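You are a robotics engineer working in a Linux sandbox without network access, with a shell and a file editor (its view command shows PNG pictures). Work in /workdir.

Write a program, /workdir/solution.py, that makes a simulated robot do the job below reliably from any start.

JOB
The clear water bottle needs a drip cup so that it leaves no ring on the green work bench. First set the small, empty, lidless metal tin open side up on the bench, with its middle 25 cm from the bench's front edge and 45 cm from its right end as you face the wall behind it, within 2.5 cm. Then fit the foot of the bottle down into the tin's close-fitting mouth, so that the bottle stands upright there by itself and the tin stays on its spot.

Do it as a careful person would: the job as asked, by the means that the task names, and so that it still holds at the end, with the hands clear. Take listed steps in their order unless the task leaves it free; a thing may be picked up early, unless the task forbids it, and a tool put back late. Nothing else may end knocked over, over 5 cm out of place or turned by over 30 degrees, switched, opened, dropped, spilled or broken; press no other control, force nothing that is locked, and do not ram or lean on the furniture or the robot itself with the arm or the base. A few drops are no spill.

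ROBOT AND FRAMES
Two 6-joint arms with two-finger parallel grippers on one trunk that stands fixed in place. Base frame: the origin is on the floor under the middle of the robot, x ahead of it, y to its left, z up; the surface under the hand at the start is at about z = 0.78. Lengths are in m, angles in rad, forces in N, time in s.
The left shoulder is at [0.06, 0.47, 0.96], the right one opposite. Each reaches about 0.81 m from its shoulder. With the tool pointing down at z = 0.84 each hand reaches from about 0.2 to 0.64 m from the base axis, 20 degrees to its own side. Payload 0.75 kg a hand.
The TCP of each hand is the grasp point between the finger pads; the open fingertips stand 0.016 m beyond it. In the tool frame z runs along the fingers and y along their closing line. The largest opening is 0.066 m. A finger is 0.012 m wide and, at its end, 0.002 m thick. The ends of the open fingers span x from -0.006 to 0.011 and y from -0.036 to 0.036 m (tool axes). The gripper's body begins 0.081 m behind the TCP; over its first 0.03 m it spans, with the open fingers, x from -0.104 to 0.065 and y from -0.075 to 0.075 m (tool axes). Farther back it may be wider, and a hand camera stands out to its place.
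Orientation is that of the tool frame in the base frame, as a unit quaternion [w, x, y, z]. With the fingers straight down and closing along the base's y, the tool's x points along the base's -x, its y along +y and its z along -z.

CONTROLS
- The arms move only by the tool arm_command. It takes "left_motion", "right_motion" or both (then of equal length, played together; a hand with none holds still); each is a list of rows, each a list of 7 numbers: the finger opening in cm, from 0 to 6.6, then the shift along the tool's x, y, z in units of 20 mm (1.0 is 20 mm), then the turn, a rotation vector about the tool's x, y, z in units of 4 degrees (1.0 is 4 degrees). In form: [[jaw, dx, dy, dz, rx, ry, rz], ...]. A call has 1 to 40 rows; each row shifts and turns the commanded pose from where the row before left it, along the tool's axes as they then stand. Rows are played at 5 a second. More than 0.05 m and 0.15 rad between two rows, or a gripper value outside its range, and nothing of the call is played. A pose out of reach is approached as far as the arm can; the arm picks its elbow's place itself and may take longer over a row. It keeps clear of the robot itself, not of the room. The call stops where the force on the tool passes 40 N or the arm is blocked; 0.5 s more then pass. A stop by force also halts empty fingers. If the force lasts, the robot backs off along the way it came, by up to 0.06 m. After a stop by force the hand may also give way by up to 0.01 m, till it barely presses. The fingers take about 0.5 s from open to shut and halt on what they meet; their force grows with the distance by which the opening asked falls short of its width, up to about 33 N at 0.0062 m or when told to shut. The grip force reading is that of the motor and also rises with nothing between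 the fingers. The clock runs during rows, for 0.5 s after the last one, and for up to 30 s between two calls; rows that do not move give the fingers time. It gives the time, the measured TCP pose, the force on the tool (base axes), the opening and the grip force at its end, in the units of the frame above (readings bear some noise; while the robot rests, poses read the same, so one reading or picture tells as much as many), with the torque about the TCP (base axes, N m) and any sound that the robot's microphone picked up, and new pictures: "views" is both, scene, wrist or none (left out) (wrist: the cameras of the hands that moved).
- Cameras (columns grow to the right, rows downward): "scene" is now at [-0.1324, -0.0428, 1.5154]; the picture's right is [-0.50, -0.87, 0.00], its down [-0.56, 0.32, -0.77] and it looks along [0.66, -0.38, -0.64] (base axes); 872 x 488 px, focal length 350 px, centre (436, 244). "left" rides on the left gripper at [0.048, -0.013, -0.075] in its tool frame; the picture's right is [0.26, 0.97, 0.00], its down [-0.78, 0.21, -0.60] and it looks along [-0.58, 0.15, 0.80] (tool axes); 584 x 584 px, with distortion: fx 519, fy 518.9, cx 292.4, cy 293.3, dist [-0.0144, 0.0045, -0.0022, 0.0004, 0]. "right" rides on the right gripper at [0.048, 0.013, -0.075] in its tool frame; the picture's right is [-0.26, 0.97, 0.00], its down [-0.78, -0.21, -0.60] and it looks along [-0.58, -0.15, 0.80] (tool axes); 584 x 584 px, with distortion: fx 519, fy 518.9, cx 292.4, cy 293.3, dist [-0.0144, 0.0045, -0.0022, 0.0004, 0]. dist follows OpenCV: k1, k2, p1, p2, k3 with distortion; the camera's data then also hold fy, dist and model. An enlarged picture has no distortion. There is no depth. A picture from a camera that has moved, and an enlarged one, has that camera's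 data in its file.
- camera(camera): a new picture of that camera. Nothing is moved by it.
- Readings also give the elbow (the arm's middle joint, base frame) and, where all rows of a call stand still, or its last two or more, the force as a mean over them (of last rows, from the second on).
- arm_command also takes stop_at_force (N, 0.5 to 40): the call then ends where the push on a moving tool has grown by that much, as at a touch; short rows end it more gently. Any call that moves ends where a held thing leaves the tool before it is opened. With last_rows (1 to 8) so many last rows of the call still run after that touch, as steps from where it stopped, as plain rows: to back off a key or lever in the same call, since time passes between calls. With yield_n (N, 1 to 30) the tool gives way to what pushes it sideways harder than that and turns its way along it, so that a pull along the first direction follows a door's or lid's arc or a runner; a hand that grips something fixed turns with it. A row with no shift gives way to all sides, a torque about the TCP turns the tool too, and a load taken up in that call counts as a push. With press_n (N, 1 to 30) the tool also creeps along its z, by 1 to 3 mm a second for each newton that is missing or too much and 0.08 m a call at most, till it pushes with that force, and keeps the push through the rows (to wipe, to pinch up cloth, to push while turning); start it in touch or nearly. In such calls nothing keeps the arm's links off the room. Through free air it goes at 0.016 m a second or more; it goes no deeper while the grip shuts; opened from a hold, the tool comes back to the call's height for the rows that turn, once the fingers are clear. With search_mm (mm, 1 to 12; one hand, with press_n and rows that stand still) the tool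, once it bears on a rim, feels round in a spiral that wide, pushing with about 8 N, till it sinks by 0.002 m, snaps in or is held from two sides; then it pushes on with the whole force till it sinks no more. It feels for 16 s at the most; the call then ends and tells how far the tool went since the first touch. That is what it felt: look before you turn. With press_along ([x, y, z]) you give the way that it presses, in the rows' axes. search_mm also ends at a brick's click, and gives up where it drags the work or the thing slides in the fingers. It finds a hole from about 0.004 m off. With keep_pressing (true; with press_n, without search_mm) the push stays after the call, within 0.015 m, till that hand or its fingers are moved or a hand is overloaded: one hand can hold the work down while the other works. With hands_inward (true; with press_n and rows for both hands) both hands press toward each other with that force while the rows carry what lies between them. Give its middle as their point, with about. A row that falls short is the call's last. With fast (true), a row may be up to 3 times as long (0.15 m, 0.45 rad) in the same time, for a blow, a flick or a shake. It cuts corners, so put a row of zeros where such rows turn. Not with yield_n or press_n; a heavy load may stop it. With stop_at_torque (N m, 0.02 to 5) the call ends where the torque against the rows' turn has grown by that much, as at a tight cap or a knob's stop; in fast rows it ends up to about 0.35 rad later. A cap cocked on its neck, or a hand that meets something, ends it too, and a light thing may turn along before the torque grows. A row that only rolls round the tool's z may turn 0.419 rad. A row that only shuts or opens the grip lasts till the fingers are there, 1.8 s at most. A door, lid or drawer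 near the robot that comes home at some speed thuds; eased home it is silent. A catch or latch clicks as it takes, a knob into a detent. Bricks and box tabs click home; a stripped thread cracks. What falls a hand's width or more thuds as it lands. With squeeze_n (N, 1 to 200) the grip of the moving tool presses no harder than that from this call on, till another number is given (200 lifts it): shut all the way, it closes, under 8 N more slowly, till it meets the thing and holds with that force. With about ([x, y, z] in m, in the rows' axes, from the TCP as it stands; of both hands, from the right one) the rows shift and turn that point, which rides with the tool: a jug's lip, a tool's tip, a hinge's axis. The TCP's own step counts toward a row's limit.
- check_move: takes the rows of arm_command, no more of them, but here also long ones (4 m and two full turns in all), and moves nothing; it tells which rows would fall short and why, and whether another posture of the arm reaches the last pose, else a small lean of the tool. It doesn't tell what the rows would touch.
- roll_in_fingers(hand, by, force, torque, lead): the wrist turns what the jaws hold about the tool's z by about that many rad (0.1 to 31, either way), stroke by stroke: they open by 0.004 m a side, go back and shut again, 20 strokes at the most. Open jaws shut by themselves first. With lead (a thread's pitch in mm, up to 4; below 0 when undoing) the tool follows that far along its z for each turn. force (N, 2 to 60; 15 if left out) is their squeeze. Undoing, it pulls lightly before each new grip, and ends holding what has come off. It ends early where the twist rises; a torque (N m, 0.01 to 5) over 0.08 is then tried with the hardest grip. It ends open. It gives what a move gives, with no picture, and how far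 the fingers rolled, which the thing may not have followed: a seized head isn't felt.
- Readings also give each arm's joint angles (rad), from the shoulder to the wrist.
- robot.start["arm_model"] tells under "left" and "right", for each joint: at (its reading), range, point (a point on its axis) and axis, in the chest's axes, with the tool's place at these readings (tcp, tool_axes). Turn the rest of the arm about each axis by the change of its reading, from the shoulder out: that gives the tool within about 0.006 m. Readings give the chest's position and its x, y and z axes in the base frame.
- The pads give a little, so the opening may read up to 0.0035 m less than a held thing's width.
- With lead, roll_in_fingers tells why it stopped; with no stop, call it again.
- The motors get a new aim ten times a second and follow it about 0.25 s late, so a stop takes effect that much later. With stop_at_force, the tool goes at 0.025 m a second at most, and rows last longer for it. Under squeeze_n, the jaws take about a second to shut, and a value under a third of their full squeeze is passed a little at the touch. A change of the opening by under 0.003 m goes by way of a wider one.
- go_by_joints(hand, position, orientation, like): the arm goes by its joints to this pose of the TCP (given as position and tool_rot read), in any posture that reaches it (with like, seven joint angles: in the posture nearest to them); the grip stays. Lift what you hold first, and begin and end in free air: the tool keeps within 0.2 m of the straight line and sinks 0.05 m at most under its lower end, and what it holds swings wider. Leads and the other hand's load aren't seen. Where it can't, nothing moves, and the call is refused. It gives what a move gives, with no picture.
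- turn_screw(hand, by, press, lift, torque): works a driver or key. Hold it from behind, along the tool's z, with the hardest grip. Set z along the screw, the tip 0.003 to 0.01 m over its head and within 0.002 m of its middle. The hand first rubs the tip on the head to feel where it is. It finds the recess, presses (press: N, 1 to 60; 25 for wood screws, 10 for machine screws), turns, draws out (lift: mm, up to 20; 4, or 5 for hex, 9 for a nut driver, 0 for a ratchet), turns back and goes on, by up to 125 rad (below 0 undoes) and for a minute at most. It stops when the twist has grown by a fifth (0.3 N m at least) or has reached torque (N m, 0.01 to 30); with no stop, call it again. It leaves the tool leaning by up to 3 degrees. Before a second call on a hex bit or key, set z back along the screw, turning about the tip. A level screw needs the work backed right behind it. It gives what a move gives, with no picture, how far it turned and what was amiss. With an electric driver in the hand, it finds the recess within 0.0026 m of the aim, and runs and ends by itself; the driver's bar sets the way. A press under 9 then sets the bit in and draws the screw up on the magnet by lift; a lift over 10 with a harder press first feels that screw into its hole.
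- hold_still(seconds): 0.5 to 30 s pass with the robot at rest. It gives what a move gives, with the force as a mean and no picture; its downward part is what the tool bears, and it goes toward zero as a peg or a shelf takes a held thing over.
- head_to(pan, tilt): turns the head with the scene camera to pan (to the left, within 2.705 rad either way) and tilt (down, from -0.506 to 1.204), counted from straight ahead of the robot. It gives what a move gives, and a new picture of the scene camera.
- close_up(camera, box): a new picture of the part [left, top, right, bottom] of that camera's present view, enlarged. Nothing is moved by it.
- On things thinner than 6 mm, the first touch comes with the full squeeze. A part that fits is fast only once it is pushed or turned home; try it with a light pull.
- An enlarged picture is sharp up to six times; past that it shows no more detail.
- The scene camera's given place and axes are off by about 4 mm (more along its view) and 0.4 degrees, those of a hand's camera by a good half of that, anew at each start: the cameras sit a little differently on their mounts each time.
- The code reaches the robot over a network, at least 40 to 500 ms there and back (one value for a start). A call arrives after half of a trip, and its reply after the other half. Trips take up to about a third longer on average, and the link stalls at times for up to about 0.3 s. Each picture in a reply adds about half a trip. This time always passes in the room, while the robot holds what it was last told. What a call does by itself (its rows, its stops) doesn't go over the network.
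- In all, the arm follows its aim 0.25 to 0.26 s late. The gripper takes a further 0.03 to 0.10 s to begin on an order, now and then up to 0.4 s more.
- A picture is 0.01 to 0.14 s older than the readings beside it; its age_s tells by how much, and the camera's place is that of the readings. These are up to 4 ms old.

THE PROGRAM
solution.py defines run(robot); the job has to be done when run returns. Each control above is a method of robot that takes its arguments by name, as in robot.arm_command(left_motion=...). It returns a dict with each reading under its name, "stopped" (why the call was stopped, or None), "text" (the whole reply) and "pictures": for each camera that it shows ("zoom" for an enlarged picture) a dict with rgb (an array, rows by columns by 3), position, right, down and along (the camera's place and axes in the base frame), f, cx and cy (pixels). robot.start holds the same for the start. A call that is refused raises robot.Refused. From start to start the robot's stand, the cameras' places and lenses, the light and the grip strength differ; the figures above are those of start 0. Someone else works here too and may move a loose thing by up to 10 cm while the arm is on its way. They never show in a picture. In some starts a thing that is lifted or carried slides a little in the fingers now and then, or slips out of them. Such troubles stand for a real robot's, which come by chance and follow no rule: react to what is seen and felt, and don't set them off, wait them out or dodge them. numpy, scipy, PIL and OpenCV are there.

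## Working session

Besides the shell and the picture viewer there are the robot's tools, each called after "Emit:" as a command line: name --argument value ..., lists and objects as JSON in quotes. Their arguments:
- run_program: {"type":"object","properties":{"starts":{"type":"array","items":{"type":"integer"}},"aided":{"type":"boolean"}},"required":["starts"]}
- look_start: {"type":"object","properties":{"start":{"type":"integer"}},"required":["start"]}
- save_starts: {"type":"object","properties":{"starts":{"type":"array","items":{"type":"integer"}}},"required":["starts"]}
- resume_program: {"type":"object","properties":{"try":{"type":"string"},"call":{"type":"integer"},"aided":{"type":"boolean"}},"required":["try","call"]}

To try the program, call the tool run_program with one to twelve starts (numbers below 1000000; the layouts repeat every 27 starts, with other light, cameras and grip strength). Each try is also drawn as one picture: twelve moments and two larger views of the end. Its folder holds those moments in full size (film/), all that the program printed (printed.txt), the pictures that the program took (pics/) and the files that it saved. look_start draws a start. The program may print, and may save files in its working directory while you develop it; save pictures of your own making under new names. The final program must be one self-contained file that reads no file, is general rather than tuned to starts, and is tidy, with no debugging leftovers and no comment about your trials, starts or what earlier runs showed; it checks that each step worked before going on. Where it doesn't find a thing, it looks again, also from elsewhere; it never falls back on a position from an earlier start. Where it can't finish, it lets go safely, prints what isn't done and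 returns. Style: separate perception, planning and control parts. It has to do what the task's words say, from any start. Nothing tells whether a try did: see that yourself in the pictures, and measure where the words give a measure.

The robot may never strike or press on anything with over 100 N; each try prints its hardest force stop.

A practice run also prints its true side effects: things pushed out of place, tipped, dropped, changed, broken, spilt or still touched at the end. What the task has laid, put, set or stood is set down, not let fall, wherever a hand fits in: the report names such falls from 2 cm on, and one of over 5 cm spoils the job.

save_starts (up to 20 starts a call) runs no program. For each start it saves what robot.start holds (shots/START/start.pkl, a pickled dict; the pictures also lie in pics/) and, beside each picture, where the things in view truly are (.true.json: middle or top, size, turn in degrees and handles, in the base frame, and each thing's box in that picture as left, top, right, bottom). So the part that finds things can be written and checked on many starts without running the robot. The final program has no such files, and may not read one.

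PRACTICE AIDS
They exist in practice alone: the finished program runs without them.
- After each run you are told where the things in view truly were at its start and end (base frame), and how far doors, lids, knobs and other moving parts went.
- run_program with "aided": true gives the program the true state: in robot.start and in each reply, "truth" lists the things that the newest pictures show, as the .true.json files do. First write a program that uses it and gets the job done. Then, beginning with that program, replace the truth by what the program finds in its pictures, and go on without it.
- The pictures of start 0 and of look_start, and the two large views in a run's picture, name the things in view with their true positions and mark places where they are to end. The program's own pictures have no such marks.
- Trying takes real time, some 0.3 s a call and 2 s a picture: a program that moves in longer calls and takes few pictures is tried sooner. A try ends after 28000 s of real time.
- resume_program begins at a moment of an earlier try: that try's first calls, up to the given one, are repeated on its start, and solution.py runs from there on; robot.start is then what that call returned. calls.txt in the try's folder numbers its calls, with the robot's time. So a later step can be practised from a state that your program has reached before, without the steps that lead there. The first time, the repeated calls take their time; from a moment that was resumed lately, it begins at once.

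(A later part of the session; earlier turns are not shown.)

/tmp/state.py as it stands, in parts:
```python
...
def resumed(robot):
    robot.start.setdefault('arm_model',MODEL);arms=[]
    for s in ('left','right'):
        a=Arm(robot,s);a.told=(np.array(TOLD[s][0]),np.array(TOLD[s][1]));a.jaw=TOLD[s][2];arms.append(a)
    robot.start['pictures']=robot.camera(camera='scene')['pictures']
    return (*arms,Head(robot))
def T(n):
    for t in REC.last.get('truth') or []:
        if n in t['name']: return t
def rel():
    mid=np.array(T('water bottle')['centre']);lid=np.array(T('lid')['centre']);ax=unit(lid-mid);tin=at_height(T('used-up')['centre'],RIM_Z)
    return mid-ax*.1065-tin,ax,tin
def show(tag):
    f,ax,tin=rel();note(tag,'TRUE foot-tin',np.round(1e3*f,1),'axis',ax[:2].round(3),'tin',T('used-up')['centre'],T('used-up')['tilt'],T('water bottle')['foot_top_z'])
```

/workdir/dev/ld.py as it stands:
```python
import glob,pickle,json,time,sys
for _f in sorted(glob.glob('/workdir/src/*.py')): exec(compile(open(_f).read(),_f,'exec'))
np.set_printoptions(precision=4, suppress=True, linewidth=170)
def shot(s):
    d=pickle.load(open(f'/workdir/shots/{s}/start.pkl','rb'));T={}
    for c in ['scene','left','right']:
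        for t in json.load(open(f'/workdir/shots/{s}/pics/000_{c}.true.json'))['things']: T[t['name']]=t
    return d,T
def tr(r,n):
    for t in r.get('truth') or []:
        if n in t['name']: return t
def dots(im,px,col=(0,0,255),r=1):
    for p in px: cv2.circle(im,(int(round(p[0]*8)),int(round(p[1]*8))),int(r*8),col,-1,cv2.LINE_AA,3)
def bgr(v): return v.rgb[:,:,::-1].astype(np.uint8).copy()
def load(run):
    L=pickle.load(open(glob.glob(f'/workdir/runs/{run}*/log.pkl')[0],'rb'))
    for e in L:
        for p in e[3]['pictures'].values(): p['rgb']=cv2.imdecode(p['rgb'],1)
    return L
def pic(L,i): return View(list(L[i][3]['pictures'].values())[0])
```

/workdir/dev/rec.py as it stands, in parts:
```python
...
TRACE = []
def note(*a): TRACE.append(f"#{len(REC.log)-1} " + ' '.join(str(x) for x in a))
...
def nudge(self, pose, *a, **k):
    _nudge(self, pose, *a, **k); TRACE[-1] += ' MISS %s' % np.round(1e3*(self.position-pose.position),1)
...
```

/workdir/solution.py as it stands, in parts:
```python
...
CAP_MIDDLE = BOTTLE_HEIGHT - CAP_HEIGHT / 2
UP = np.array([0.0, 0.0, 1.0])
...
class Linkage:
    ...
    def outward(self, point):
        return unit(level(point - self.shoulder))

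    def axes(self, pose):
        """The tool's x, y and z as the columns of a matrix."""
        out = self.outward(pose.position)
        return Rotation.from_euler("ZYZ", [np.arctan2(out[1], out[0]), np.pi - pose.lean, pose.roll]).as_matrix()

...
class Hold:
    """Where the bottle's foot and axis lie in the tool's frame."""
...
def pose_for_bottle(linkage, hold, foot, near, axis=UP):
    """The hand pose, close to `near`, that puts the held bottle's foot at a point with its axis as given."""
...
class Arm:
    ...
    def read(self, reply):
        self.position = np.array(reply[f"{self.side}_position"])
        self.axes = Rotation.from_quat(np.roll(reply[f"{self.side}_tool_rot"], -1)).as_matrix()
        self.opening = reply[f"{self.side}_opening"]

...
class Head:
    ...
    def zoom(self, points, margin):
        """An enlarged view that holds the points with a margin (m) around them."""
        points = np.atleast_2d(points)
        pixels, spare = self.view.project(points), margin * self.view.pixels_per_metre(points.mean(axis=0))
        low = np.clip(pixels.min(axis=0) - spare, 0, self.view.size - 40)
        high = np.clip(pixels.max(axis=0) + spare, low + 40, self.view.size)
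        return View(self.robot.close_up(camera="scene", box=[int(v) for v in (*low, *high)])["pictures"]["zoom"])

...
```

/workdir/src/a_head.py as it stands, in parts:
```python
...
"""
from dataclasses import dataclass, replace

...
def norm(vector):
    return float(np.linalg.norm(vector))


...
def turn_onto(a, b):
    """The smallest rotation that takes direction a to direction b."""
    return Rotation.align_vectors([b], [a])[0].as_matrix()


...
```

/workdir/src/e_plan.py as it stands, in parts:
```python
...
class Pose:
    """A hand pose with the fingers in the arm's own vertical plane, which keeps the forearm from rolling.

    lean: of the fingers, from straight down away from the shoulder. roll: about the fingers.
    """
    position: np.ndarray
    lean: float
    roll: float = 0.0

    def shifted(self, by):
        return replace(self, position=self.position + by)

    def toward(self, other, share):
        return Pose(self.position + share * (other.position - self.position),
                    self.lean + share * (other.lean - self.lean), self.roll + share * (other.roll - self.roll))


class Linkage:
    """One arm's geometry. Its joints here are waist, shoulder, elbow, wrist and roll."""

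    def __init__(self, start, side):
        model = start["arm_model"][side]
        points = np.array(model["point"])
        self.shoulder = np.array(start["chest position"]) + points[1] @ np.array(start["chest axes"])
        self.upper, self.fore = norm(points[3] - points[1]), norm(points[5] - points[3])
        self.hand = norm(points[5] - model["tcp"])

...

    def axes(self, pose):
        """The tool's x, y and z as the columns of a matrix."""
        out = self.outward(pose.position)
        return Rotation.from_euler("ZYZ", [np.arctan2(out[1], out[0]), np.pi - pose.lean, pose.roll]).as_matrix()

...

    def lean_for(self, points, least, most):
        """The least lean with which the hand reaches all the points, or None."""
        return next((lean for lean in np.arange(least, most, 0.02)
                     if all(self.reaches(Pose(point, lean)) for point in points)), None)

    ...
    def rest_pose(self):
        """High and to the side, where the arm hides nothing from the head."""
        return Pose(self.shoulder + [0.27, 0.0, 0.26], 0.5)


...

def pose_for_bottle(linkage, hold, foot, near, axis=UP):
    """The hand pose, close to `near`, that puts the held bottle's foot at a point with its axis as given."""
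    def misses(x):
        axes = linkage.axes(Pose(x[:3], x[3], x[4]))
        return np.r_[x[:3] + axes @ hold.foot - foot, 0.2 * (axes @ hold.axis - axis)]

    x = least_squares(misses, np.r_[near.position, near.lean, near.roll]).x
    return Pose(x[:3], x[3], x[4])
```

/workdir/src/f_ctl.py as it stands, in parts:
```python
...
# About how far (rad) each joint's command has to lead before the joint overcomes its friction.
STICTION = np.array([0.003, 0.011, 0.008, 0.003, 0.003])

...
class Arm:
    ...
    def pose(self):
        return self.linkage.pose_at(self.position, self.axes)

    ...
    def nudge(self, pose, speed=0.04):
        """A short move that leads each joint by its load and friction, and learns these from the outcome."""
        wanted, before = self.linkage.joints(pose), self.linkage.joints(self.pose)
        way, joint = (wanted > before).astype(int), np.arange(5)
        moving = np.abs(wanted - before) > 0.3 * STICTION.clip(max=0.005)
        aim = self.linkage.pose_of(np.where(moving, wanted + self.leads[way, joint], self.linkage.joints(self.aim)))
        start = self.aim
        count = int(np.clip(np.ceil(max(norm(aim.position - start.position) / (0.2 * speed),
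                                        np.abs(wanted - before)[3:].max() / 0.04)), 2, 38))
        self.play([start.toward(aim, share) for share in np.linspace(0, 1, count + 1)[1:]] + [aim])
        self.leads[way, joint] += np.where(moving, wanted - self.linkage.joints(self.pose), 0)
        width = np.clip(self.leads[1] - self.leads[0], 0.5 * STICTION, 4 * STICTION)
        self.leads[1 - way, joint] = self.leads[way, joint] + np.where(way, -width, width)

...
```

```bash
cd /workdir; cat > dev/x4.py <<'E'
def run(robot):
    L,R,H=resumed(robot);H.zoom(np.array([.47,-.08,.9]),.15);show('begin')
    R.leads=np.array([[-3,-39,-16,-13,-3],[3,2,3,0,3]])*1e-3
    f,ax,tin=rel()
    hold=Hold(R.axes.T@(-CAP_MIDDLE*ax),R.axes.T@ax);mouth=R.position-CAP_MIDDLE*ax-f
    out=R.linkage.outward(mouth);note('out',out)
    def go(a,h,t):
        t=np.radians(t);R.nudge(pose_for_bottle(R.linkage,hold,mouth+1e-3*(a*out+h*UP),R.pose,np.cos(t)*UP+np.sin(t)*out))
        f,ax,tin=rel();TRACE[-1]=TRACE[-1][TRACE[-1].index(' F '):]
        note((a,h,round(np.degrees(t))),'pred',np.round(1e3*(R.position+R.axes@hold.foot-mouth),1),'true along/across/z',np.round(1e3*np.array([f@out,np.cross(out,f)[2],f[2]]),1),'tilt',np.degrees([ax@out,np.cross(out,ax)[2]]).round(1),'tin',T('used-up')['centre'],T('used-up')['tilt'],T('water bottle')['foot_top_z'][0],TRACE.pop())
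    for s in [(0,8,0),(-6,10,5),(-6,10,10),(-6,4,10),(-6,1,10),(-3,1,10),(0,1,10),(3,1,10),(6,1,10),(6,0,10),(6,-1,8),(6,-2,6),(6,-4,4),(6,-6,2),(6,-9,0),(6,-12,0),(6,-15,0),(6,-13,0),(3,-13,0),(0,-13,0),(-3,-13,0),(0,-13,0),(3,-13,0),(6,-13,0),(6,-17,0),(6,-19,0)]: go(*s)
E
cat src/*.py /tmp/state.py dev/x4.py dev/rec.py > solution.py; python3 -c "import solution"
```

```text
(no output)
```

Emit:
resume_program --try "runs/006_start0" --call 80 --aided true

```text
start 0: the program crashed; ended at 110 s after 28 calls; force stops 1, the hardest at 40 N; side effects: bottle is still touched; bottle/cap is still touched; picture: runs/008_start0/film.png
truly, at the start (base frame, m): used-up polish tin middle [0.45, 0.08, 0.789], turned -90.0 degrees; green work bench top [0.49, 0.32, 0.78], turned -90.0 degrees; water bottle middle [0.53, -0.2, 0.886], turned -90.0 degrees; lid middle [0.53, -0.2, 0.99], turned -90.0 degrees; sole brush middle [0.55, -0.38, 0.797], turned -70.0 degrees; right bench drawer middle [0.406, -0.187, 0.662], slid to 0.0 (shut 0.0, open 0.33); right small cupboard door middle [0.774, -0.119, 1.002], turned to 0.0 degrees (shut 0.0, open 112.0)
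truly, at the end (base frame, m): used-up polish tin middle [0.474, -0.068, 0.789], turned -101.0 degrees; green work bench top [0.49, 0.32, 0.78], turned -90.0 degrees; water bottle middle [0.474, -0.069, 0.901], turned -75.0 degrees; lid middle [0.474, -0.071, 1.004], turned -75.0 degrees; right small cupboard door middle [0.774, -0.119, 1.002], turned to 0.0 degrees (shut 0.0, open 112.0); middle bench drawer middle [0.406, 0.32, 0.662], slid to 0.0 (shut 0.0, open 0.33); right bench drawer middle [0.406, -0.187, 0.662], slid to 0.0 (shut 0.0, open 0.33); sole brush middle [0.55, -0.38, 0.797], turned -70.0 degrees; left small cupboard door middle [0.774, 0.159, 1.002], turned to 0.0 degrees (shut 0.0, open 112.0); olive duster middle [0.606, 0.434, 0.793], its own corners [[0.668, 0.496, 0.781], [0.549, 0.475, 0.782], [0.549, 0.405, 0.782], [0.67, 0.399, 0.782]], 36% lying open
truly, parts that move: right bench drawer slides from 0 (shut) to 330 (open) mm: 0 at the start, 0 to 0 on the way, 0 at the end; right small cupboard door turns from 0 (shut) to 112 (open) degrees: 0 at the start, 0 to 0 on the way, 0 at the end; middle bench drawer slides from 0 (shut) to 330 (open) mm: 0 at the start, 0 to 0 on the way, 0 at the end; left small cupboard door turns from 0 (shut) to 112 (open) degrees: 0 at the start, 0 to 0 on the way, 0 at the end
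Traceback (most recent call last):
  File "solution.py", line 717, in run
    try: _run(REC)
         ~~~~^^^^^
  File "solution.py", line 676, in run
    for s in [(0,8,0),(-6,10,5),(-6,10,10),(-6,4,10),(-6,1,10),(-3,1,10),(0,1,10),(3,1,10),(6,1,10),(6,0,10),(6,-1,8),(6,-2,6),(6,-4,4),(6,-6,2),(6,-9,0),(6,-12,0),(6,-15,0),(6,-13,0),(3,-13,0),(0,-13,0),(-3,-13,0),(0,-13,0),(3,-13,0),(6,-13,0),(6,-17,0),(6,-19,0)]: go(*s)
                                                                                                                                                                                                                                                                           ~~^^^^
  File "solution.py", line 673, in go
    t=np.radians(t);R.nudge(pose_for_bottle(R.linkage,hold,mouth+1e-3*(a*out+h*UP),R.pose,np.cos(t)*UP+np.sin(t)*out))
                    ~~~~~~~^^^^^^^^^^^^^^^^^^^^^^^^^^^^^^^^^^^^^^^^^^^^^^^^^^^^^^^^^^^^^^^^^^^^^^^^^^^^^^^^^^^^^^^^^^^
  File "solution.py", line 711, in nudge
    _nudge(self, pose, *a, **k); TRACE[-1] += ' MISS %s' % np.round(1e3*(self.position-pose.position),1)
    ~~~~~~^^^^^^^^^^^^^^^^^^^^^
  File "solution.py", line 607, in nudge
    self.play([start.toward(aim, share) for share in np.linspace(0, 1, count + 1)[1:]] + [aim])
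    ~~~~~~~~~^^^^^^^^^^^^^^^^^^^^^^^^^^^^^^^^^^^^^^^^^^^^^^^^^^^^^^^^^^^^^^^^^^^^^^^^^^^^^^^^^^
  File "solution.py", line 704, in play
    try: _play(self, poses, **o)
         ~~~~~^^^^^^^^^^^^^^^^^^
  File "solution.py", line 586, in play
    raise Setback(f"the {self.side} arm stopped: {trouble}")
<run_path>.Setback: the right arm stopped: stopped in row 3 (right hand): the force on the tool passed its limit at 40 N (the readings are from after the stop); the commanded pose is now the measured one
```

```bash
cd /workdir; dev/tr 008
```

```text
#2 begin TRUE foot-tin [-1. -1. 1.5] axis [-0.019 0.01 ] tin [0.469, -0.077, 0.789] 0 [0.799, 1.014]
#2 out [0.7285 0.6851 0. ]
#3 (0, 8, 0) pred [1.3 1.1 8.1] true along/across/z [2.9 -1.4 8.5] tilt [-0.4 0.4] tin [0.469, -0.077, 0.789] 0 0.806 F [-12.9, -11.2, -7.3] MISS [0.9 1.2 0.1]
#4 (-6, 10, 5) pred [-4.8 -4.3 10.7] true along/across/z [-4.5 -1.6 9.9] tilt [4.7 0.1] tin [0.469, -0.077, 0.789] 0 0.805 F [-13.0, -12.1, -7.3] MISS [-0. -0.6 0.7]
#5 (-6, 10, 10) pred [-3.6 -3.2 9.9] true along/across/z [-1.9 -0. 9. ] tilt [9.4 -0.5] tin [0.469, -0.077, 0.789] 0 0.8 F [-15.8, -13.3, -7.1] MISS [0.6 0.1 0. ]
#6 (-6, 4, 10) pred [-6. -4.6 3.8] true along/across/z [-3.3 -1.5 2.9] tilt [9.4 0.3] tin [0.469, -0.077, 0.789] 0 0.793 F [1.1, 1.6, 2.3] MISS [-1.3 -0.1 -0.3]
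#7 (-6, 1, 10) pred [-4.8 -3.8 0.9] true along/across/z [-1. -0.7 -1.2] tilt [8.9 -0.1] tin [0.469, -0.077, 0.789] 0 0.79 F [0.1, 2.0, 1.8] MISS [0.2 0.1 -0.2]
#8 (-3, 1, 10) pred [-3.9 -2.5 1.1] true along/across/z [-1.2 -0.7 0.1] tilt [9.8 -0.1] tin [0.469, -0.077, 0.789] 0 0.79 F [-14.8, -12.6, -7.1] MISS [-0.3 -0.2 -0.1]
#9 (0, 1, 10) pred [0.4 -1.4 0.8] true along/across/z [0.2 -0.7 -0.1] tilt [9.4 0.3] tin [0.473, -0.077, 0.789] 0 0.79 F [-13.8, -11.7, -4.9] MISS [0.4 -1.2 -0.2]
#10 (3, 1, 10) pred [3.4 2.5 0.8] true along/across/z [-1.2 0.7 -0.1] tilt [9.4 0.3] tin [0.477, -0.073, 0.789] 0 0.79 F [-14.2, -14.6, -8.5] MISS [0.2 1.1 -0.2]
#11 (6, 1, 10) pred [3.7 4.3 1. ] true along/across/z [-2. 1.4 0.1] tilt [9.8 -0.1] tin [0.478, -0.071, 0.789] 0 0.791 F [-14.7, -14.0, -8.3] MISS [-0.5 0.4 -0.1]
#12 (6, 0, 10) pred [4.7 4.1 -1. ] true along/across/z [-2.6 -0.8 -2.1] tilt [9.4 0.3] tin [0.479, -0.07, 0.789] 0 0.789 F [4.0, 5.8, 2.6] MISS [0.1 0.1 -1. ]
#13 (6, -1, 8) pred [5.5 1.7 -1.9] true along/across/z [-3.3 -0.1 -2.5] tilt [7.9 0.2] tin [0.479, -0.072, 0.789] 0 0.789 F [16.0, 14.9, -3.1] MISS [1.1 -0.7 -1.1]
#14 (6, -2, 6) pred [5. 4.3 -2.7] true along/across/z [-3.2 1.3 -2.9] tilt [5.9 -0.2] tin [0.478, -0.071, 0.789] 0 0.791 F [15.8, 14.3, -3.4] MISS [0.1 0. -0.7]
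#15 (6, -4, 4) pred [5.2 3.1 -3.2] true along/across/z [-1.6 -0. -3.3] tilt [3.1 0.1] tin [0.478, -0.07, 0.789] 0 0.792 F [16.4, 14.2, -3.7] MISS [0.4 0.5 0.8]
#16 (6, -6, 2) pred [4.9 6.1 -3.5] true along/across/z [-0.7 -0.7 -3.5] tilt [0.8 0. ] tin [0.476, -0.069, 0.789] 0 0.794 F [15.3, 12.8, -4.5] MISS [-0.7 0.7 2.6]
#17 (6, -9, 0) pred [6.2 6.5 -2.8] true along/across/z [-0.7 0.7 -2.5] tilt [-1.2 -0.4] tin [0.476, -0.07, 0.789] 0 0.794 F [12.5, 13.9, -1.8] MISS [0.3 -0.3 6.2]
#18 (6, -12, 0) pred [7.2 6.3 -3.3] true along/across/z [0. 0. -3.5] tilt [-1.2 -0.4] tin [0.476, -0.07, 0.789] 1 0.794 F [-7.4, -5.4, 2.5] MISS [1. -0.8 8.7]
#19 (6, -15, 0) pred [10.3 9.2 -4.1] true along/across/z [-0.7 0.7 -3.5] tilt [-0.4 -0.4] tin [0.476, -0.07, 0.789] 0 0.793 F [1.8, 2.0, 13.5] MISS [1.8 1.3 10.8]
#20 (6, -13, 0) pred [10.1 7.9 -4.3] true along/across/z [0.8 0.8 -3.5] tilt [-1.2 -0.4] tin [0.476, -0.07, 0.789] 0 0.793 F [-1.5, -2.7, 11.4] MISS [1.9 0.8 8.7]
#21 (3, -13, 0) pred [9. 6.8 -4. ] true along/across/z [0.8 0.8 -3.5] tilt [-1.2 -0.4] tin [0.475, -0.07, 0.789] 1 0.793 F [9.3, 6.5, 15.7] MISS [3.1 2.5 9. ]
#22 (0, -13, 0) pred [0.4 -0.1 -3.4] true along/across/z [0.2 0. -2.3] tilt [-3.5 -0.5] tin [0.474, -0.07, 0.79] 2 0.793 F [9.5, 8.2, 10.4] MISS [-2.2 -1.9 9.6]
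#23 (-3, -13, 0) pred [1.7 0.7 -3.5] true along/across/z [0.2 0. -2.3] tilt [-3.5 -0.5] tin [0.474, -0.07, 0.79] 2 0.792 F [4.8, 2.2, 21.7] MISS [0.8 -0.6 9.5]
#24 (0, -13, 0) pred [6.4 4.8 -4.8] true along/across/z [1.5 0.1 -4.4] tilt [-1.9 -0.4] tin [0.474, -0.07, 0.789] 0 0.792 F [-7.9, -10.0, 14.7] MISS [3.5 2.5 8.2]
#25 (3, -13, 0) pred [6.8 5.1 -5.1] true along/across/z [1.5 0.1 -4.4] tilt [-1.9 -0.4] tin [0.474, -0.07, 0.789] 0 0.792 F [-2.4, -4.3, 23.1] MISS [1.7 0.2 7.9]
#26 (6, -13, 0) pred [7.5 6. -5.1] true along/across/z [0.8 0.8 -4.5] tilt [-1.5 -0.8] tin [0.474, -0.069, 0.789] 0 0.792 F [-12.4, -12.3, 23.0] MISS [-0.2 -0.3 7.9]
#27 (6, -17, 0) pred [8.1 6.5 -5.1] true along/across/z [1.5 1.5 -4.4] tilt [-1.5 -0.8] tin [0.474, -0.069, 0.789] 0 0.792 F [-9.6, -11.4, 29.6] MISS [0.2 0.7 11.9]
#28 109.8 r N [0.4774 -0.0768 0.9898] dq [0 2 6 -23 3] lead [5 111 35 27 4] open 0.0274 33.6 F [-2.8, -3.6, -0.6] stopped in row 3 (right hand): the force on the tool passed its limit at 40 N (the readings are from after the stop); the commanded pose is now the measured one
```

```bash
cd /workdir; python3 - <<'E'
import re
s=open('dev/x4.py').read()
s=s[:s.index("    for s in [")]+'''        return (R.position+R.axes@hold.foot-mouth)[2]*1e3-h
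    for s in [(0,8,0),(-5,10,4),(-5,10,8),(-5,4,8),(-5,1,8),(-4,-1,8),(-4,-3,8),(-4,-5,8),(-4,-7,8),(-4,-8,6),(-4,-9,4),(-4,-11,2),(-4,-13,0),(0,-13,0),(4,-13,0),(0,-13,0),(-4,-13,0),(-4,-16,0),(-4,-18,0)]:
        if go(*s)>6: break
'''
open('dev/x4.py','w').write(s)
E
cat src/*.py /tmp/state.py dev/x4.py dev/rec.py > solution.py; python3 -c "import solution"
```

```text
(no output)
```

Emit:
resume_program --try "runs/006_start0" --call 80 --aided true

```text
start 0: the program ran to its end; ended at 92 s after 14 calls; force stops 0; side effects: bottle is still touched; bottle/cap is still touched; picture: runs/009_start0/film.png
truly, at the start (base frame, m): used-up polish tin middle [0.45, 0.08, 0.789], turned -90.0 degrees; green work bench top [0.49, 0.32, 0.78], turned -90.0 degrees; water bottle middle [0.53, -0.2, 0.886], turned -90.0 degrees; lid middle [0.53, -0.2, 0.99], turned -90.0 degrees; sole brush middle [0.55, -0.38, 0.797], turned -70.0 degrees; right bench drawer middle [0.406, -0.187, 0.662], slid to 0.0 (shut 0.0, open 0.33); right small cupboard door middle [0.774, -0.119, 1.002], turned to 0.0 degrees (shut 0.0, open 112.0)
truly, at the end (base frame, m): used-up polish tin middle [0.471, -0.076, 0.789], turned -101.0 degrees; green work bench top [0.49, 0.32, 0.78], turned -90.0 degrees; water bottle middle [0.471, -0.076, 0.901], turned -75.0 degrees; lid middle [0.473, -0.075, 1.004], turned -75.0 degrees; right small cupboard door middle [0.774, -0.119, 1.002], turned to 0.0 degrees (shut 0.0, open 112.0); middle bench drawer middle [0.406, 0.32, 0.662], slid to 0.0 (shut 0.0, open 0.33); right bench drawer middle [0.406, -0.187, 0.662], slid to 0.0 (shut 0.0, open 0.33); sole brush middle [0.55, -0.38, 0.797], turned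 -70.0 degrees; left small cupboard door middle [0.774, 0.159, 1.002], turned to 0.0 degrees (shut 0.0, open 112.0); olive duster middle [0.606, 0.434, 0.793], its own corners [[0.668, 0.496, 0.781], [0.549, 0.475, 0.782], [0.549, 0.405, 0.782], [0.67, 0.399, 0.782]], 36% lying open
truly, parts that move: right bench drawer slides from 0 (shut) to 330 (open) mm: 0 at the start, 0 to 0 on the way, 0 at the end; right small cupboard door turns from 0 (shut) to 112 (open) degrees: 0 at the start, 0 to 0 on the way, 0 at the end; middle bench drawer slides from 0 (shut) to 330 (open) mm: 0 at the start, 0 to 0 on the way, 0 at the end; left small cupboard door turns from 0 (shut) to 112 (open) degrees: 0 at the start, 0 to 0 on the way, 0 at the end
```

```bash
cd /workdir; dev/tr 009
```

```text
#2 begin TRUE foot-tin [-1. -1. 1.5] axis [-0.019 0.01 ] tin [0.469, -0.077, 0.789] 0 [0.799, 1.014]
#2 out [0.7285 0.6851 0. ]
#3 (0, 8, 0) pred [0.9 1.2 7.7] true along/across/z [1.4 0. 7.5] tilt [0. 0.] tin [0.469, -0.077, 0.789] 0 0.806 F [-12.4, -11.9, -7.2] MISS [0.6 1.1 -0.3]
#4 (-5, 10, 4) pred [-4.3 -3.8 10.5] true along/across/z [-3.7 -0.8 9.7] tilt [3.5 -0.3] tin [0.469, -0.077, 0.789] 0 0.805 F [-13.2, -11.4, -7.1] MISS [-0. -0.8 0.5]
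#5 (-5, 10, 8) pred [-3.5 -3. 10.5] true along/across/z [-1.8 -0. 9.4] tilt [7.4 -0.2] tin [0.469, -0.077, 0.789] 0 0.802 F [-14.5, -13.4, -8.9] MISS [-0.4 0.8 0.5]
#6 (-5, 4, 8) pred [-4. -2.7 4.2] true along/across/z [-2.4 -0.8 3.4] tilt [7.4 -0.2] tin [0.469, -0.077, 0.789] 0 0.796 F [1.3, 0.8, 2.4] MISS [-0.8 -0.1 0.3]
#7 (-5, 1, 8) pred [-4.2 -4.4 -0.7] true along/across/z [-3.3 -1.5 -1.5] tilt [7.9 0.2] tin [0.469, -0.077, 0.789] 0 0.79 F [-4.0, -1.2, -0.9] MISS [-0.3 -0.1 -1.8]
#8 (-4, -1, 8) pred [-3.3 -3.8 -1.2] true along/across/z [-3.1 -1.5 -2.5] tilt [7.8 0.2] tin [0.47, -0.077, 0.789] 0 0.79 F [-13.5, -11.0, -4.1] MISS [-0.2 -0. -0.3]
#9 (-4, -3, 8) pred [-2. -2.8 -1.5] true along/across/z [-1. -0.7 -2.7] tilt [7. 0.2] tin [0.471, -0.077, 0.789] 0 0.79 F [-4.9, -3.5, 0.6] MISS [0.5 0.1 1.5]
#10 (-4, -5, 8) pred [-0.5 -1.3 -1.9] true along/across/z [-0.3 -0. -2.7] tilt [7. 0.2] tin [0.472, -0.077, 0.79] 1 0.79 F [2.4, 2.6, 5.3] MISS [1.5 0.8 3.3]
#11 (-4, -7, 8) pred [2.6 1.3 -4. ] true along/across/z [-2.4 -0.8 -4.5] tilt [7.8 0.2] tin [0.472, -0.076, 0.789] 0 0.788 F [9.5, 9.8, 7.5] MISS [2.6 1.4 3.5]
#12 (-4, -8, 6) pred [-3.1 -4.8 -3. ] true along/across/z [-2.3 -0.8 -4.1] tilt [4.7 0.1] tin [0.471, -0.076, 0.789] 0 0.791 F [14.3, 14.0, 0.8] MISS [-1.5 -1.6 5.1]
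#13 (-4, -9, 4) pred [-1.1 -2.1 -3.7] true along/across/z [-2.3 -0.8 -3.3] tilt [3.1 0.1] tin [0.471, -0.076, 0.789] 0 0.792 F [10.4, 10.9, 3.0] MISS [0.4 0.1 5.4]
#14 (-4, -11, 2) pred [2.2 0.1 -3.9] true along/across/z [-2.2 0.7 -3.5] tilt [1.2 -0.4] tin [0.471, -0.076, 0.789] 1 0.794 F [11.2, 9.1, 5.6] MISS [1.6 0.3 7.2]
```

```bash
cd /workdir; cat > dev/x4.py <<'E'
def run(robot):
    L,R,H=resumed(robot);H.zoom(np.array([.47,-.08,.9]),.15);show('begin')
    R.leads=np.array([[-3,-39,-16,-12,-3],[3,2,3,0,3]])*1e-3
    f,ax,tin=rel()
    hold=Hold(R.axes.T@(-CAP_MIDDLE*ax),R.axes.T@ax);mouth=R.position-CAP_MIDDLE*ax-f;tin0=tin
    def go(x,y,h,learn=True,say=True):
        keep=R.leads.copy()
        R.nudge(pose_for_bottle(R.linkage,hold,mouth+1e-3*np.array([x,y,h]),R.pose))
        if not learn: R.leads=keep
        f,ax,tin=rel();TRACE.pop();pred=1e3*(R.position+R.axes@hold.foot-mouth)
        if say: note(np.array((x,y,h)),'pred',pred.round(1),'true',np.round(1e3*f,1),'tilt',np.degrees(ax[:2]).round(1),'tin',np.round(1e3*(tin-tin0))[:2],T('used-up')['tilt'],REC.last['right_contact_force'][2])
        return pred[2]
    go(0,0,3);go(0,0,1);go(0,0,-1)
    for s in [(3,0),(6,0),(9,0),(3,0),(0,0),(-3,0),(-6,0),(-9,0),(-5,0),(-5,3),(-5,6),(-5,9),(-5,3),(-5,0),(-5,-3),(-5,-6)]: go(*s,-1)
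    go(-5,-3,4)
    for x in (0,1,-1,2,-2):
        for y in (0,1,-1):
            d=1e3*(rel()[2]-tin0)
            go(d[0]+x,d[1]+y,4,say=False);go(d[0]+x,d[1]+y,0.5,say=False)
            if go(d[0]+x,d[1]+y,-8,False)<-6: return
E
cat src/*.py /tmp/state.py dev/x4.py dev/rec.py > solution.py; python3 -c "import solution"
```

```text
(no output)
```

Emit:
resume_program --try "runs/006_start0" --call 80 --aided true

```text
start 0: the program ran to its end; ended at 169 s after 67 calls; force stops 0; side effects: bottle is still touched; bottle/cap is still touched; picture: runs/010_start0/film.png
truly, at the start (base frame, m): used-up polish tin middle [0.45, 0.08, 0.789], turned -90.0 degrees; green work bench top [0.49, 0.32, 0.78], turned -90.0 degrees; water bottle middle [0.53, -0.2, 0.886], turned -90.0 degrees; lid middle [0.53, -0.2, 0.99], turned -90.0 degrees; sole brush middle [0.55, -0.38, 0.797], turned -70.0 degrees; right bench drawer middle [0.406, -0.187, 0.662], slid to 0.0 (shut 0.0, open 0.33); right small cupboard door middle [0.774, -0.119, 1.002], turned to 0.0 degrees (shut 0.0, open 112.0)
truly, at the end (base frame, m): used-up polish tin middle [0.446, -0.084, 0.789], turned -104.0 degrees; green work bench top [0.49, 0.32, 0.78], turned -90.0 degrees; water bottle middle [0.446, -0.083, 0.901], turned -74.0 degrees; lid middle [0.447, -0.083, 1.005], turned -74.0 degrees; middle bench drawer middle [0.406, 0.32, 0.662], slid to 0.0 (shut 0.0, open 0.33); right small cupboard door middle [0.774, -0.119, 1.002], turned to 0.0 degrees (shut 0.0, open 112.0); right bench drawer middle [0.406, -0.187, 0.662], slid to 0.0 (shut 0.0, open 0.33); sole brush middle [0.55, -0.38, 0.797], turned -70.0 degrees; left small cupboard door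 middle [0.774, 0.159, 1.002], turned to 0.0 degrees (shut 0.0, open 112.0); olive duster middle [0.606, 0.434, 0.793], its own corners [[0.668, 0.496, 0.781], [0.549, 0.475, 0.782], [0.549, 0.405, 0.782], [0.67, 0.399, 0.782]], 36% lying open
truly, parts that move: right bench drawer slides from 0 (shut) to 330 (open) mm: 0 at the start, 0 to 0 on the way, 0 at the end; right small cupboard door turns from 0 (shut) to 112 (open) degrees: 0 at the start, 0 to 0 on the way, 0 at the end; middle bench drawer slides from 0 (shut) to 330 (open) mm: 0 at the start, 0 to 0 on the way, 0 at the end; left small cupboard door turns from 0 (shut) to 112 (open) degrees: 0 at the start, 0 to 0 on the way, 0 at the end
```

```bash
cd /workdir; dev/tr 010
```

```text
#2 begin TRUE foot-tin [-1. -1. 1.5] axis [-0.019 0.01 ] tin [0.469, -0.077, 0.789] 0 [0.799, 1.014]
#3 [0 0 3] pred [1.2 1.4 2.6] true [1. 1. 2.5] tilt [0. 0.] tin [0. 0.] 0 -7.0
#4 [0 0 1] pred [-1.1 0.5 -1.2] true [0. 0. -0.5] tilt [0. 0.] tin [0. 0.] 0 -4.1
#5 [0 0 -1] pred [-0.8 -0.2 -1. ] true [0. 1. -0.5] tilt [0. -0.6] tin [0. 0.] 0 -7.1
#6 [3 0 -1] pred [4.8 0.7 1.8] true [5. 2. 2.5] tilt [-0.6 -0.6] tin [0. 0.] 0 -6.4
#7 [6 0 -1] pred [6.1 0.2 -0.8] true [6. 1. -0.5] tilt [-0.6 -0.6] tin [1. 0.] 0 -5.9
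#8 [9 0 -1] pred [8.3 0.8 -0.6] true [5. 1. -0.5] tilt [0.6 -0.6] tin [2. 0.] 0 -6.0
#9 [3 0 -1] pred [1.3 -0.9 -3.1] true [1. 0. -2.5] tilt [0. 0.] tin [2. 0.] 0 -4.4
#10 [0 0 -1] pred [-0.6 0.9 -0.5] true [-1. 0. -0.5] tilt [-0.6 0. ] tin [2. 0.] 0 -4.6
#11 [-3 0 -1] pred [-2.1 0. -1.3] true [-3. 1. -0.5] tilt [-0.6 -0.6] tin [2. 0.] 0 -5.1
#12 [-6 0 -1] pred [-4. 0.1 0.9] true [-5. 0. 1.5] tilt [-0.6 0. ] tin [2. 0.] 0 -7.7
#13 [-9 0 -1] pred [-8.1 0.3 0.4] true [-9. 2. 0.5] tilt [-0.6 -0.6] tin [2. 0.] 0 -3.7
#14 [-5 0 -1] pred [-3.2 1. 1.1] true [-5. 3.1 1.5] tilt [-0.6 -1.1] tin [2. 0.] 0 -6.5
#15 [-5 3 -1] pred [-3.8 2.7 -0.7] true [-6. 2. -0.5] tilt [0. 0.] tin [2. 1.] 0 -2.3
#16 [-5 6 -1] pred [-4.2 5.5 -0.5] true [-6. 4. -0.5] tilt [0. 0.] tin [1. 2.] 0 -2.4
#17 [-5 9 -1] pred [-3.7 8.4 -0.4] true [-6. 5. -0.5] tilt [0. 0.] tin [1. 3.] 1 -1.4
#18 [-5 3 -1] pred [-3.8 3.6 -1.9] true [-4. 0. -1.5] tilt [0. 0.] tin [0. 3.] 0 -5.8
#19 [-5 0 -1] pred [-4.4 -0.8 -1.2] true [-2. -3. -0.5] tilt [-0.6 0. ] tin [-2. 2.] 0 -4.2
#20 [-5 -3 -1] pred [-6.7 -2.1 -0.5] true [-4. -4. -0.5] tilt [0. -0.6] tin [-2. 2.] 0 -7.5
#21 [-5 -6 -1] pred [-4.3 -4.8 0.1] true [-1. -6. 0.5] tilt [-0.6 -0.6] tin [-2. 2.] 0 -5.4
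#22 [-5 -3 4] pred [-6.7 -3.9 3.7] true [-4. -5. 3.5] tilt [0. 0.] tin [-2. 1.] 0 -13.6
#25 [-2. 1. -8.] pred [0.8 2.5 -3.6] true [0. -1. -3.5] tilt [0. 0.] tin [-2. 2.] 0 6.8
#28 [-2. 3. -8.] pred [0.4 4. -2.5] true [2. 2. -2.5] tilt [0. -0.6] tin [-4. 2.] 2 3.1
#31 [-4. 1. -8.] pred [-1.4 2.7 -3.4] true [1. -1. -3.5] tilt [0. 0.] tin [-5. 1.] 0 4.7
#34 [-4. 1. -8.] pred [-1.1 3.4 -3.5] true [1. 0. -3.5] tilt [0. 0.] tin [-6. 0.] 0 6.2
#37 [-5. 1. -8.] pred [-2.4 3.9 -3.4] true [-1. 1. -3.5] tilt [0.6 0. ] tin [-6. 0.] 0 6.4
#40 [-5. -1. -8.] pred [-4.3 0.2 -3.2] true [-0. 1. -3.5] tilt [0.6 -0.6] tin [-7. -1.] 1 4.0
#43 [-8. -1. -8.] pred [-5.1 1.3 -3. ] true [0. 1. -3.5] tilt [0. 0.] tin [-8. -2.] 0 4.3
#46 [-9. -1. -8.] pred [-7.4 -0.3 -3.6] true [-2. 1. -3.5] tilt [0.6 0. ] tin [-9. -2.] 0 5.1
#49 [-10. -3. -8.] pred [-6.6 -1.6 -3.5] true [2. 0. -3.5] tilt [-0.6 0. ] tin [-11. -3.] 1 1.3
#52 [-9. -3. -8.] pred [-5.4 -1.8 -3.1] true [1. -1. -3.5] tilt [0.6 0. ] tin [-12. -3.] 1 6.6
#55 [-10. -2. -8.] pred [-7.8 -1.9 -3.7] true [-1. 1. -3.5] tilt [0.6 0. ] tin [-12. -4.] 0 3.2
#58 [-10. -5. -8.] pred [-6.5 -4.7 -2.2] true [3. -1. -2.5] tilt [0. 0.] tin [-13. -4.] 1 6.3
#61 [-15. -4. -8.] pred [-11.8 -0.4 -2.4] true [-1. 4. -2.5] tilt [0.6 -0.6] tin [-16. -6.] 2 2.0
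#64 [-18. -5. -8.] pred [-16.2 -3.7 -3.5] true [-3. 0. -3.5] tilt [1.1 0. ] tin [-19. -6.] 0 4.1
#67 [-21. -7. -8.] pred [-19.3 -4.5 -3.2] true [-1. 1. -3.5] tilt [0.6 0. ] tin [-23. -7.] 0 4.6
```

```bash
cd /workdir; python3 - <<'E'
p='src/e_plan.py';s=open(p).read()
s=s.replace('''    """A hand pose with the fingers in the arm's own vertical plane, which keeps the forearm from rolling.

    lean: of the fingers, from straight down away from the shoulder. roll: about the fingers.
    """''','''    """A hand pose, its angles counted from the upright plane through the shoulder and the hand.

    lean: of the fingers, from straight down away from the shoulder. roll: about the fingers.
    swing: of the fingers out of that plane; while it is zero the forearm need not roll.
    """''')
s=s.replace('''    roll: float = 0.0
''','''    roll: float = 0.0
    swing: float = 0.0
''')
s=s.replace('''        return Pose(self.position + share * (other.position - self.position),
                    self.lean + share * (other.lean - self.lean), self.roll + share * (other.roll - self.roll))''','''        return Pose(*(a + share * (b - a) for a, b in zip(astuple(self), astuple(other))))''')
a=s.index("    def axes(self, pose):");b=s.index("    def lean_for(")
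s=s[:a]+'''    def plane(self, point):
        out = self.outward(point)
        return Rotation.from_euler("Z", np.arctan2(out[1], out[0]))

    def axes(self, pose):
        """The tool's x, y and z as the columns of a matrix."""
        turn = Rotation.from_euler("YXZ", [np.pi - pose.lean, pose.swing, pose.roll])
        return (self.plane(pose.position) * turn).as_matrix()

    def pose_at(self, position, axes):
        slope, swing, roll = (self.plane(position).inv() * Rotation.from_matrix(axes)).as_euler("YXZ")
        return Pose(position, np.pi - slope % (2 * np.pi), roll, swing)

    def wrist(self, pose):
        return pose.position - self.hand * self.axes(pose)[:, 2]

    def reaches(self, pose, spare=0.025):
        return norm(self.wrist(pose) - self.shoulder) < self.upper + self.fore - spare

    def joints(self, pose):
        wrist = self.wrist(pose) - self.shoulder
        waist = np.arctan2(wrist[1], wrist[0])
        elbow = np.arccos(np.clip((wrist @ wrist - self.upper ** 2 - self.fore ** 2)
                                  / (2 * self.upper * self.fore), -1, 0.995))
        upper = (np.arctan2(norm(wrist[:2]), wrist[2])
                 - np.arctan2(self.fore * np.sin(elbow), self.upper + self.fore * np.cos(elbow)))
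        hand = Rotation.from_euler("ZY", [waist, upper + elbow]).inv() * Rotation.from_matrix(self.axes(pose))
        return np.r_[waist, upper, elbow, hand.as_euler("YXZ")]

    def pose_of(self, joints):
        upper = Rotation.from_euler("ZY", joints[:2])
        fore = upper * Rotation.from_euler("Y", joints[2])
        hand = fore * Rotation.from_euler("YXZ", joints[3:])
        position = self.shoulder + upper.apply(self.upper * UP) + fore.apply(self.fore * UP) + hand.apply(self.hand * UP)
        return self.pose_at(position, hand.as_matrix())

'''+s[b:]
s=s.replace("Its joints here are waist, shoulder, elbow, wrist and roll.","Its joints here are waist, shoulder, elbow and the hand's pitch, swing and roll.")
a=s.index("def pose_for_bottle")
s=s[:a]+'''def pose_for_bottle(linkage, hold, foot, near, axis=UP):
    """The hand pose, turned least from the axes `near`, that gives the held bottle this foot and axis."""
    axes = turn_onto(near @ hold.axis, axis) @ near
    return linkage.pose_at(foot - axes @ hold.foot, axes)

'''
open(p,'w').write(s)
p='src/f_ctl.py';s=open(p).read()
s=s.replace("0.008, 0.003, 0.003]","0.008, 0.003, 0.002, 0.003]").replace("np.arange(5)","np.arange(6)")
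open(p,'w').write(s)
E
sed -i 's/from dataclasses import dataclass/from dataclasses import astuple, dataclass/' src/a_head.py
cat > dev/x4.py <<'E'
def run(robot):
    L,R,H=resumed(robot);H.zoom(np.array([.47,-.08,.9]),.15);show('begin')
    R.leads=np.array([[-3,-39,-16,-12,-2,-3],[3,2,3,0,2,3]])*1e-3
    f,ax,tin=rel();A0=R.axes
    hold=Hold(R.axes.T@(-CAP_MIDDLE*ax),R.axes.T@ax);mouth=R.position-CAP_MIDDLE*ax-f;tin0=tin
    def go(x,y,h,learn=True,say=True):
        keep=R.leads.copy()
        R.nudge(pose_for_bottle(R.linkage,hold,mouth+1e-3*np.array([x,y,h]),Rotation.from_euler('z',yaw,degrees=True).as_matrix()@A0))
        if not learn: R.leads=keep
        f,ax,tin=rel();TRACE.pop();pred=1e3*(R.position+R.axes@hold.foot-mouth)
        if say: note(np.array((x,y,h)).round(1),'pred',pred.round(1),'true',np.round(1e3*f,1),'tilt',np.degrees(ax[:2]).round(1),'tin',np.round(1e3*(tin-tin0))[:2],T('used-up')['tilt'],'yaw',T('used-up')['yaw'],T('water bottle')['yaw'],REC.last['right_contact_force'][2])
        return pred,pred-1e3*f
    d=np.zeros(3)
    for yaw in (-26,-26,-26,-26,-19,-19,-12,-12,-6,-6):
        go(d[0],d[1],8,say=False);_,d=go(d[0],d[1],3,say=False);_,d=go(d[0],d[1],0,say=False);go(d[0],d[1],-2)
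        p,e=go(d[0],d[1],-7,False)
        if p[2]<-5.5:
            go(d[0],d[1],-12,False);go(d[0],d[1],-16,False)
E
cat src/*.py /tmp/state.py dev/x4.py dev/rec.py > solution.py; python3 -c "
from solution import *
import pickle
k=Linkage(pickle.load(open('shots/0/start.pkl','rb')),'right');p=Pose(np.array([.5,-.1,1.]),.8,.2,.3);print(k.joints(p),k.pose_of(k.joints(p)),p.toward(k.rest_pose(),.5))"
```

```text
[0.8331 0.5348 1.3415 0.4997 0.3945 0.3009] Pose(position=array([ 0.5, -0.1,  1. ]), lean=np.float64(0.7999999999999989), roll=np.float64(0.2000000000000004), swing=np.float64(0.30000000000000027)) Pose(position=array([ 0.415, -0.285,  1.11 ]), lean=0.65, roll=0.1, swing=0.15)
```

Emit:
resume_program --try "runs/006_start0" --call 80 --aided true

```text
start 0: the program ran to its end; ended at 153 s after 52 calls; force stops 0; side effects: bottle is still touched; bottle/cap is still touched; picture: runs/011_start0/film.png
truly, at the start (base frame, m): used-up polish tin middle [0.45, 0.08, 0.789], turned -90.0 degrees; green work bench top [0.49, 0.32, 0.78], turned -90.0 degrees; water bottle middle [0.53, -0.2, 0.886], turned -90.0 degrees; lid middle [0.53, -0.2, 0.99], turned -90.0 degrees; sole brush middle [0.55, -0.38, 0.797], turned -70.0 degrees; right bench drawer middle [0.406, -0.187, 0.662], slid to 0.0 (shut 0.0, open 0.33); right small cupboard door middle [0.774, -0.119, 1.002], turned to 0.0 degrees (shut 0.0, open 112.0)
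truly, at the end (base frame, m): used-up polish tin middle [0.459, -0.093, 0.789], turned -96.0 degrees; green work bench top [0.49, 0.32, 0.78], turned -90.0 degrees; water bottle middle [0.461, -0.094, 0.902], turned -80.0 degrees; lid middle [0.461, -0.096, 1.005], turned -80.0 degrees; right small cupboard door middle [0.774, -0.119, 1.002], turned to 0.0 degrees (shut 0.0, open 112.0); middle bench drawer middle [0.406, 0.32, 0.662], slid to 0.0 (shut 0.0, open 0.33); right bench drawer middle [0.406, -0.187, 0.662], slid to 0.0 (shut 0.0, open 0.33); sole brush middle [0.55, -0.38, 0.797], turned -70.0 degrees; left small cupboard door middle [0.774, 0.159, 1.002], turned to 0.0 degrees (shut 0.0, open 112.0); olive duster middle [0.606, 0.434, 0.793], its own corners [[0.668, 0.496, 0.781], [0.549, 0.475, 0.782], [0.549, 0.405, 0.782], [0.67, 0.399, 0.782]], 36% lying open
truly, parts that move: right bench drawer slides from 0 (shut) to 330 (open) mm: 0 at the start, 0 to 0 on the way, 0 at the end; right small cupboard door turns from 0 (shut) to 112 (open) degrees: 0 at the start, 0 to 0 on the way, 0 at the end; middle bench drawer slides from 0 (shut) to 330 (open) mm: 0 at the start, 0 to 0 on the way, 0 at the end; left small cupboard door turns from 0 (shut) to 112 (open) degrees: 0 at the start, 0 to 0 on the way, 0 at the end
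```

```bash
cd /workdir; dev/tr 011
```

```text
#2 begin TRUE foot-tin [-1. -1. 1.5] axis [-0.019 0.01 ] tin [0.469, -0.077, 0.789] 0 [0.799, 1.014]
#6 [5.9 -5.7 -2. ] pred [7.1 -3.7 -0.2] true [0.9 3.1 -1.4] tilt [1.1 -1.7] tin [0. 0.] 0 yaw -102.0 -99.0 -3.6
#7 [5.9 -5.7 -7. ] pred [9.3 -3.8 -0.9] true [3. 4.1 -2.5] tilt [0. -1.7] tin [1. 0.] 2 yaw -102.0 -99.0 6.1
#11 [2.7 -5.9 -2. ] pred [1.8 -6.8 -1.6] true [-2. 1.1 -2.5] tilt [0.6 -1.1] tin [0. 0.] 0 yaw -102.0 -99.0 -5.7
#12 [2.7 -5.9 -7. ] pred [7.7 -3.7 -2.3] true [-1. 3.1 -3.4] tilt [0.6 -1.7] tin [0. 0.] 0 yaw -102.0 -98.0 7.0
#16 [2.9 -6.5 -2. ] pred [2.1 -5.7 -1.9] true [-0. 2.1 -3.5] tilt [0.6 -1.7] tin [-2. 0.] 0 yaw -103.0 -99.0 -1.1
#17 [2.9 -6.5 -7. ] pred [6.2 -5.1 -1.9] true [-0. 2.1 -3.4] tilt [0.6 -1.7] tin [-1. 0.] 0 yaw -103.0 -99.0 6.3
#21 [1.3 -10.9 -2. ] pred [2.2 -8.8 -1.3] true [1. 2.1 -2.4] tilt [0. -2.2] tin [-3. -2.] 0 yaw -102.0 -99.0 -5.9
#22 [1.3 -10.9 -7. ] pred [4.4 -8.9 -1.9] true [-0. 0.1 -3.5] tilt [0.6 -1.7] tin [-3. -2.] 0 yaw -102.0 -98.0 5.5
#26 [2.5 -13.8 -2. ] pred [4.3 -15.8 -1.3] true [2. -1. -2.5] tilt [0.6 -1.1] tin [-3. -8.] 0 yaw -98.0 -92.0 -5.5
#27 [2.5 -13.8 -7. ] pred [4.9 -12.5 -2. ] true [2. 1. -3.5] tilt [0. -1.1] tin [-3. -8.] 0 yaw -98.0 -92.0 3.8
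#31 [0.8 -16.1 -2. ] pred [2.2 -16.6 -0.8] true [1. -1.9 -1.5] tilt [0.6 -1.1] tin [-4. -8.] 0 yaw -98.0 -92.0 -5.4
#32 [0.8 -16.1 -7. ] pred [2.4 -14.1 -2.2] true [-0. 1.1 -3.5] tilt [0.6 -1.7] tin [-4. -8.] 0 yaw -98.0 -91.0 4.1
#36 [-1.4 -16.5 -2. ] pred [-2.4 -16.6 -2.3] true [-1. -0.9 -2.5] tilt [0.6 -1.1] tin [-5. -10.] 0 yaw -97.0 -85.0 3.6
#37 [-1.4 -16.5 -7. ] pred [-1.2 -14. -3.5] true [-1. 1.1 -3.5] tilt [0.6 -1.1] tin [-5. -10.] 0 yaw -97.0 -85.0 5.7
#41 [-3.2 -17.6 -2. ] pred [-4.6 -19.8 -2.3] true [-1. -1. -2.5] tilt [0.6 -0.6] tin [-7. -13.] 0 yaw -98.0 -85.0 -4.5
#42 [-3.2 -17.6 -7. ] pred [-1.8 -15.7 -3.5] true [-2.1 1.1 -3.5] tilt [1.1 -1.1] tin [-7. -13.] 0 yaw -99.0 -85.0 6.9
#46 [-7.6 -18.4 -2. ] pred [-7.7 -18.4 -2. ] true [-1. 2.1 -1.5] tilt [0. -1.7] tin [-8. -15.] 0 yaw -96.0 -80.0 2.5
#47 [-7.6 -18.4 -7. ] pred [-6.2 -17.6 -3.3] true [-1. 0. -3.5] tilt [0. -0.6] tin [-8. -15.] 0 yaw -96.0 -79.0 5.5
#51 [-7.4 -19.6 -2. ] pred [-5.4 -17.7 1.4] true [2. 2. 1.5] tilt [0. -1.1] tin [-10. -16.] 0 yaw -96.0 -80.0 -4.5
#52 [-7.4 -19.6 -7. ] pred [-5.3 -18. -2.7] true [2. 1.1 -2.5] tilt [0. -1.1] tin [-10. -16.] 1 yaw -96.0 -80.0 3.1
```

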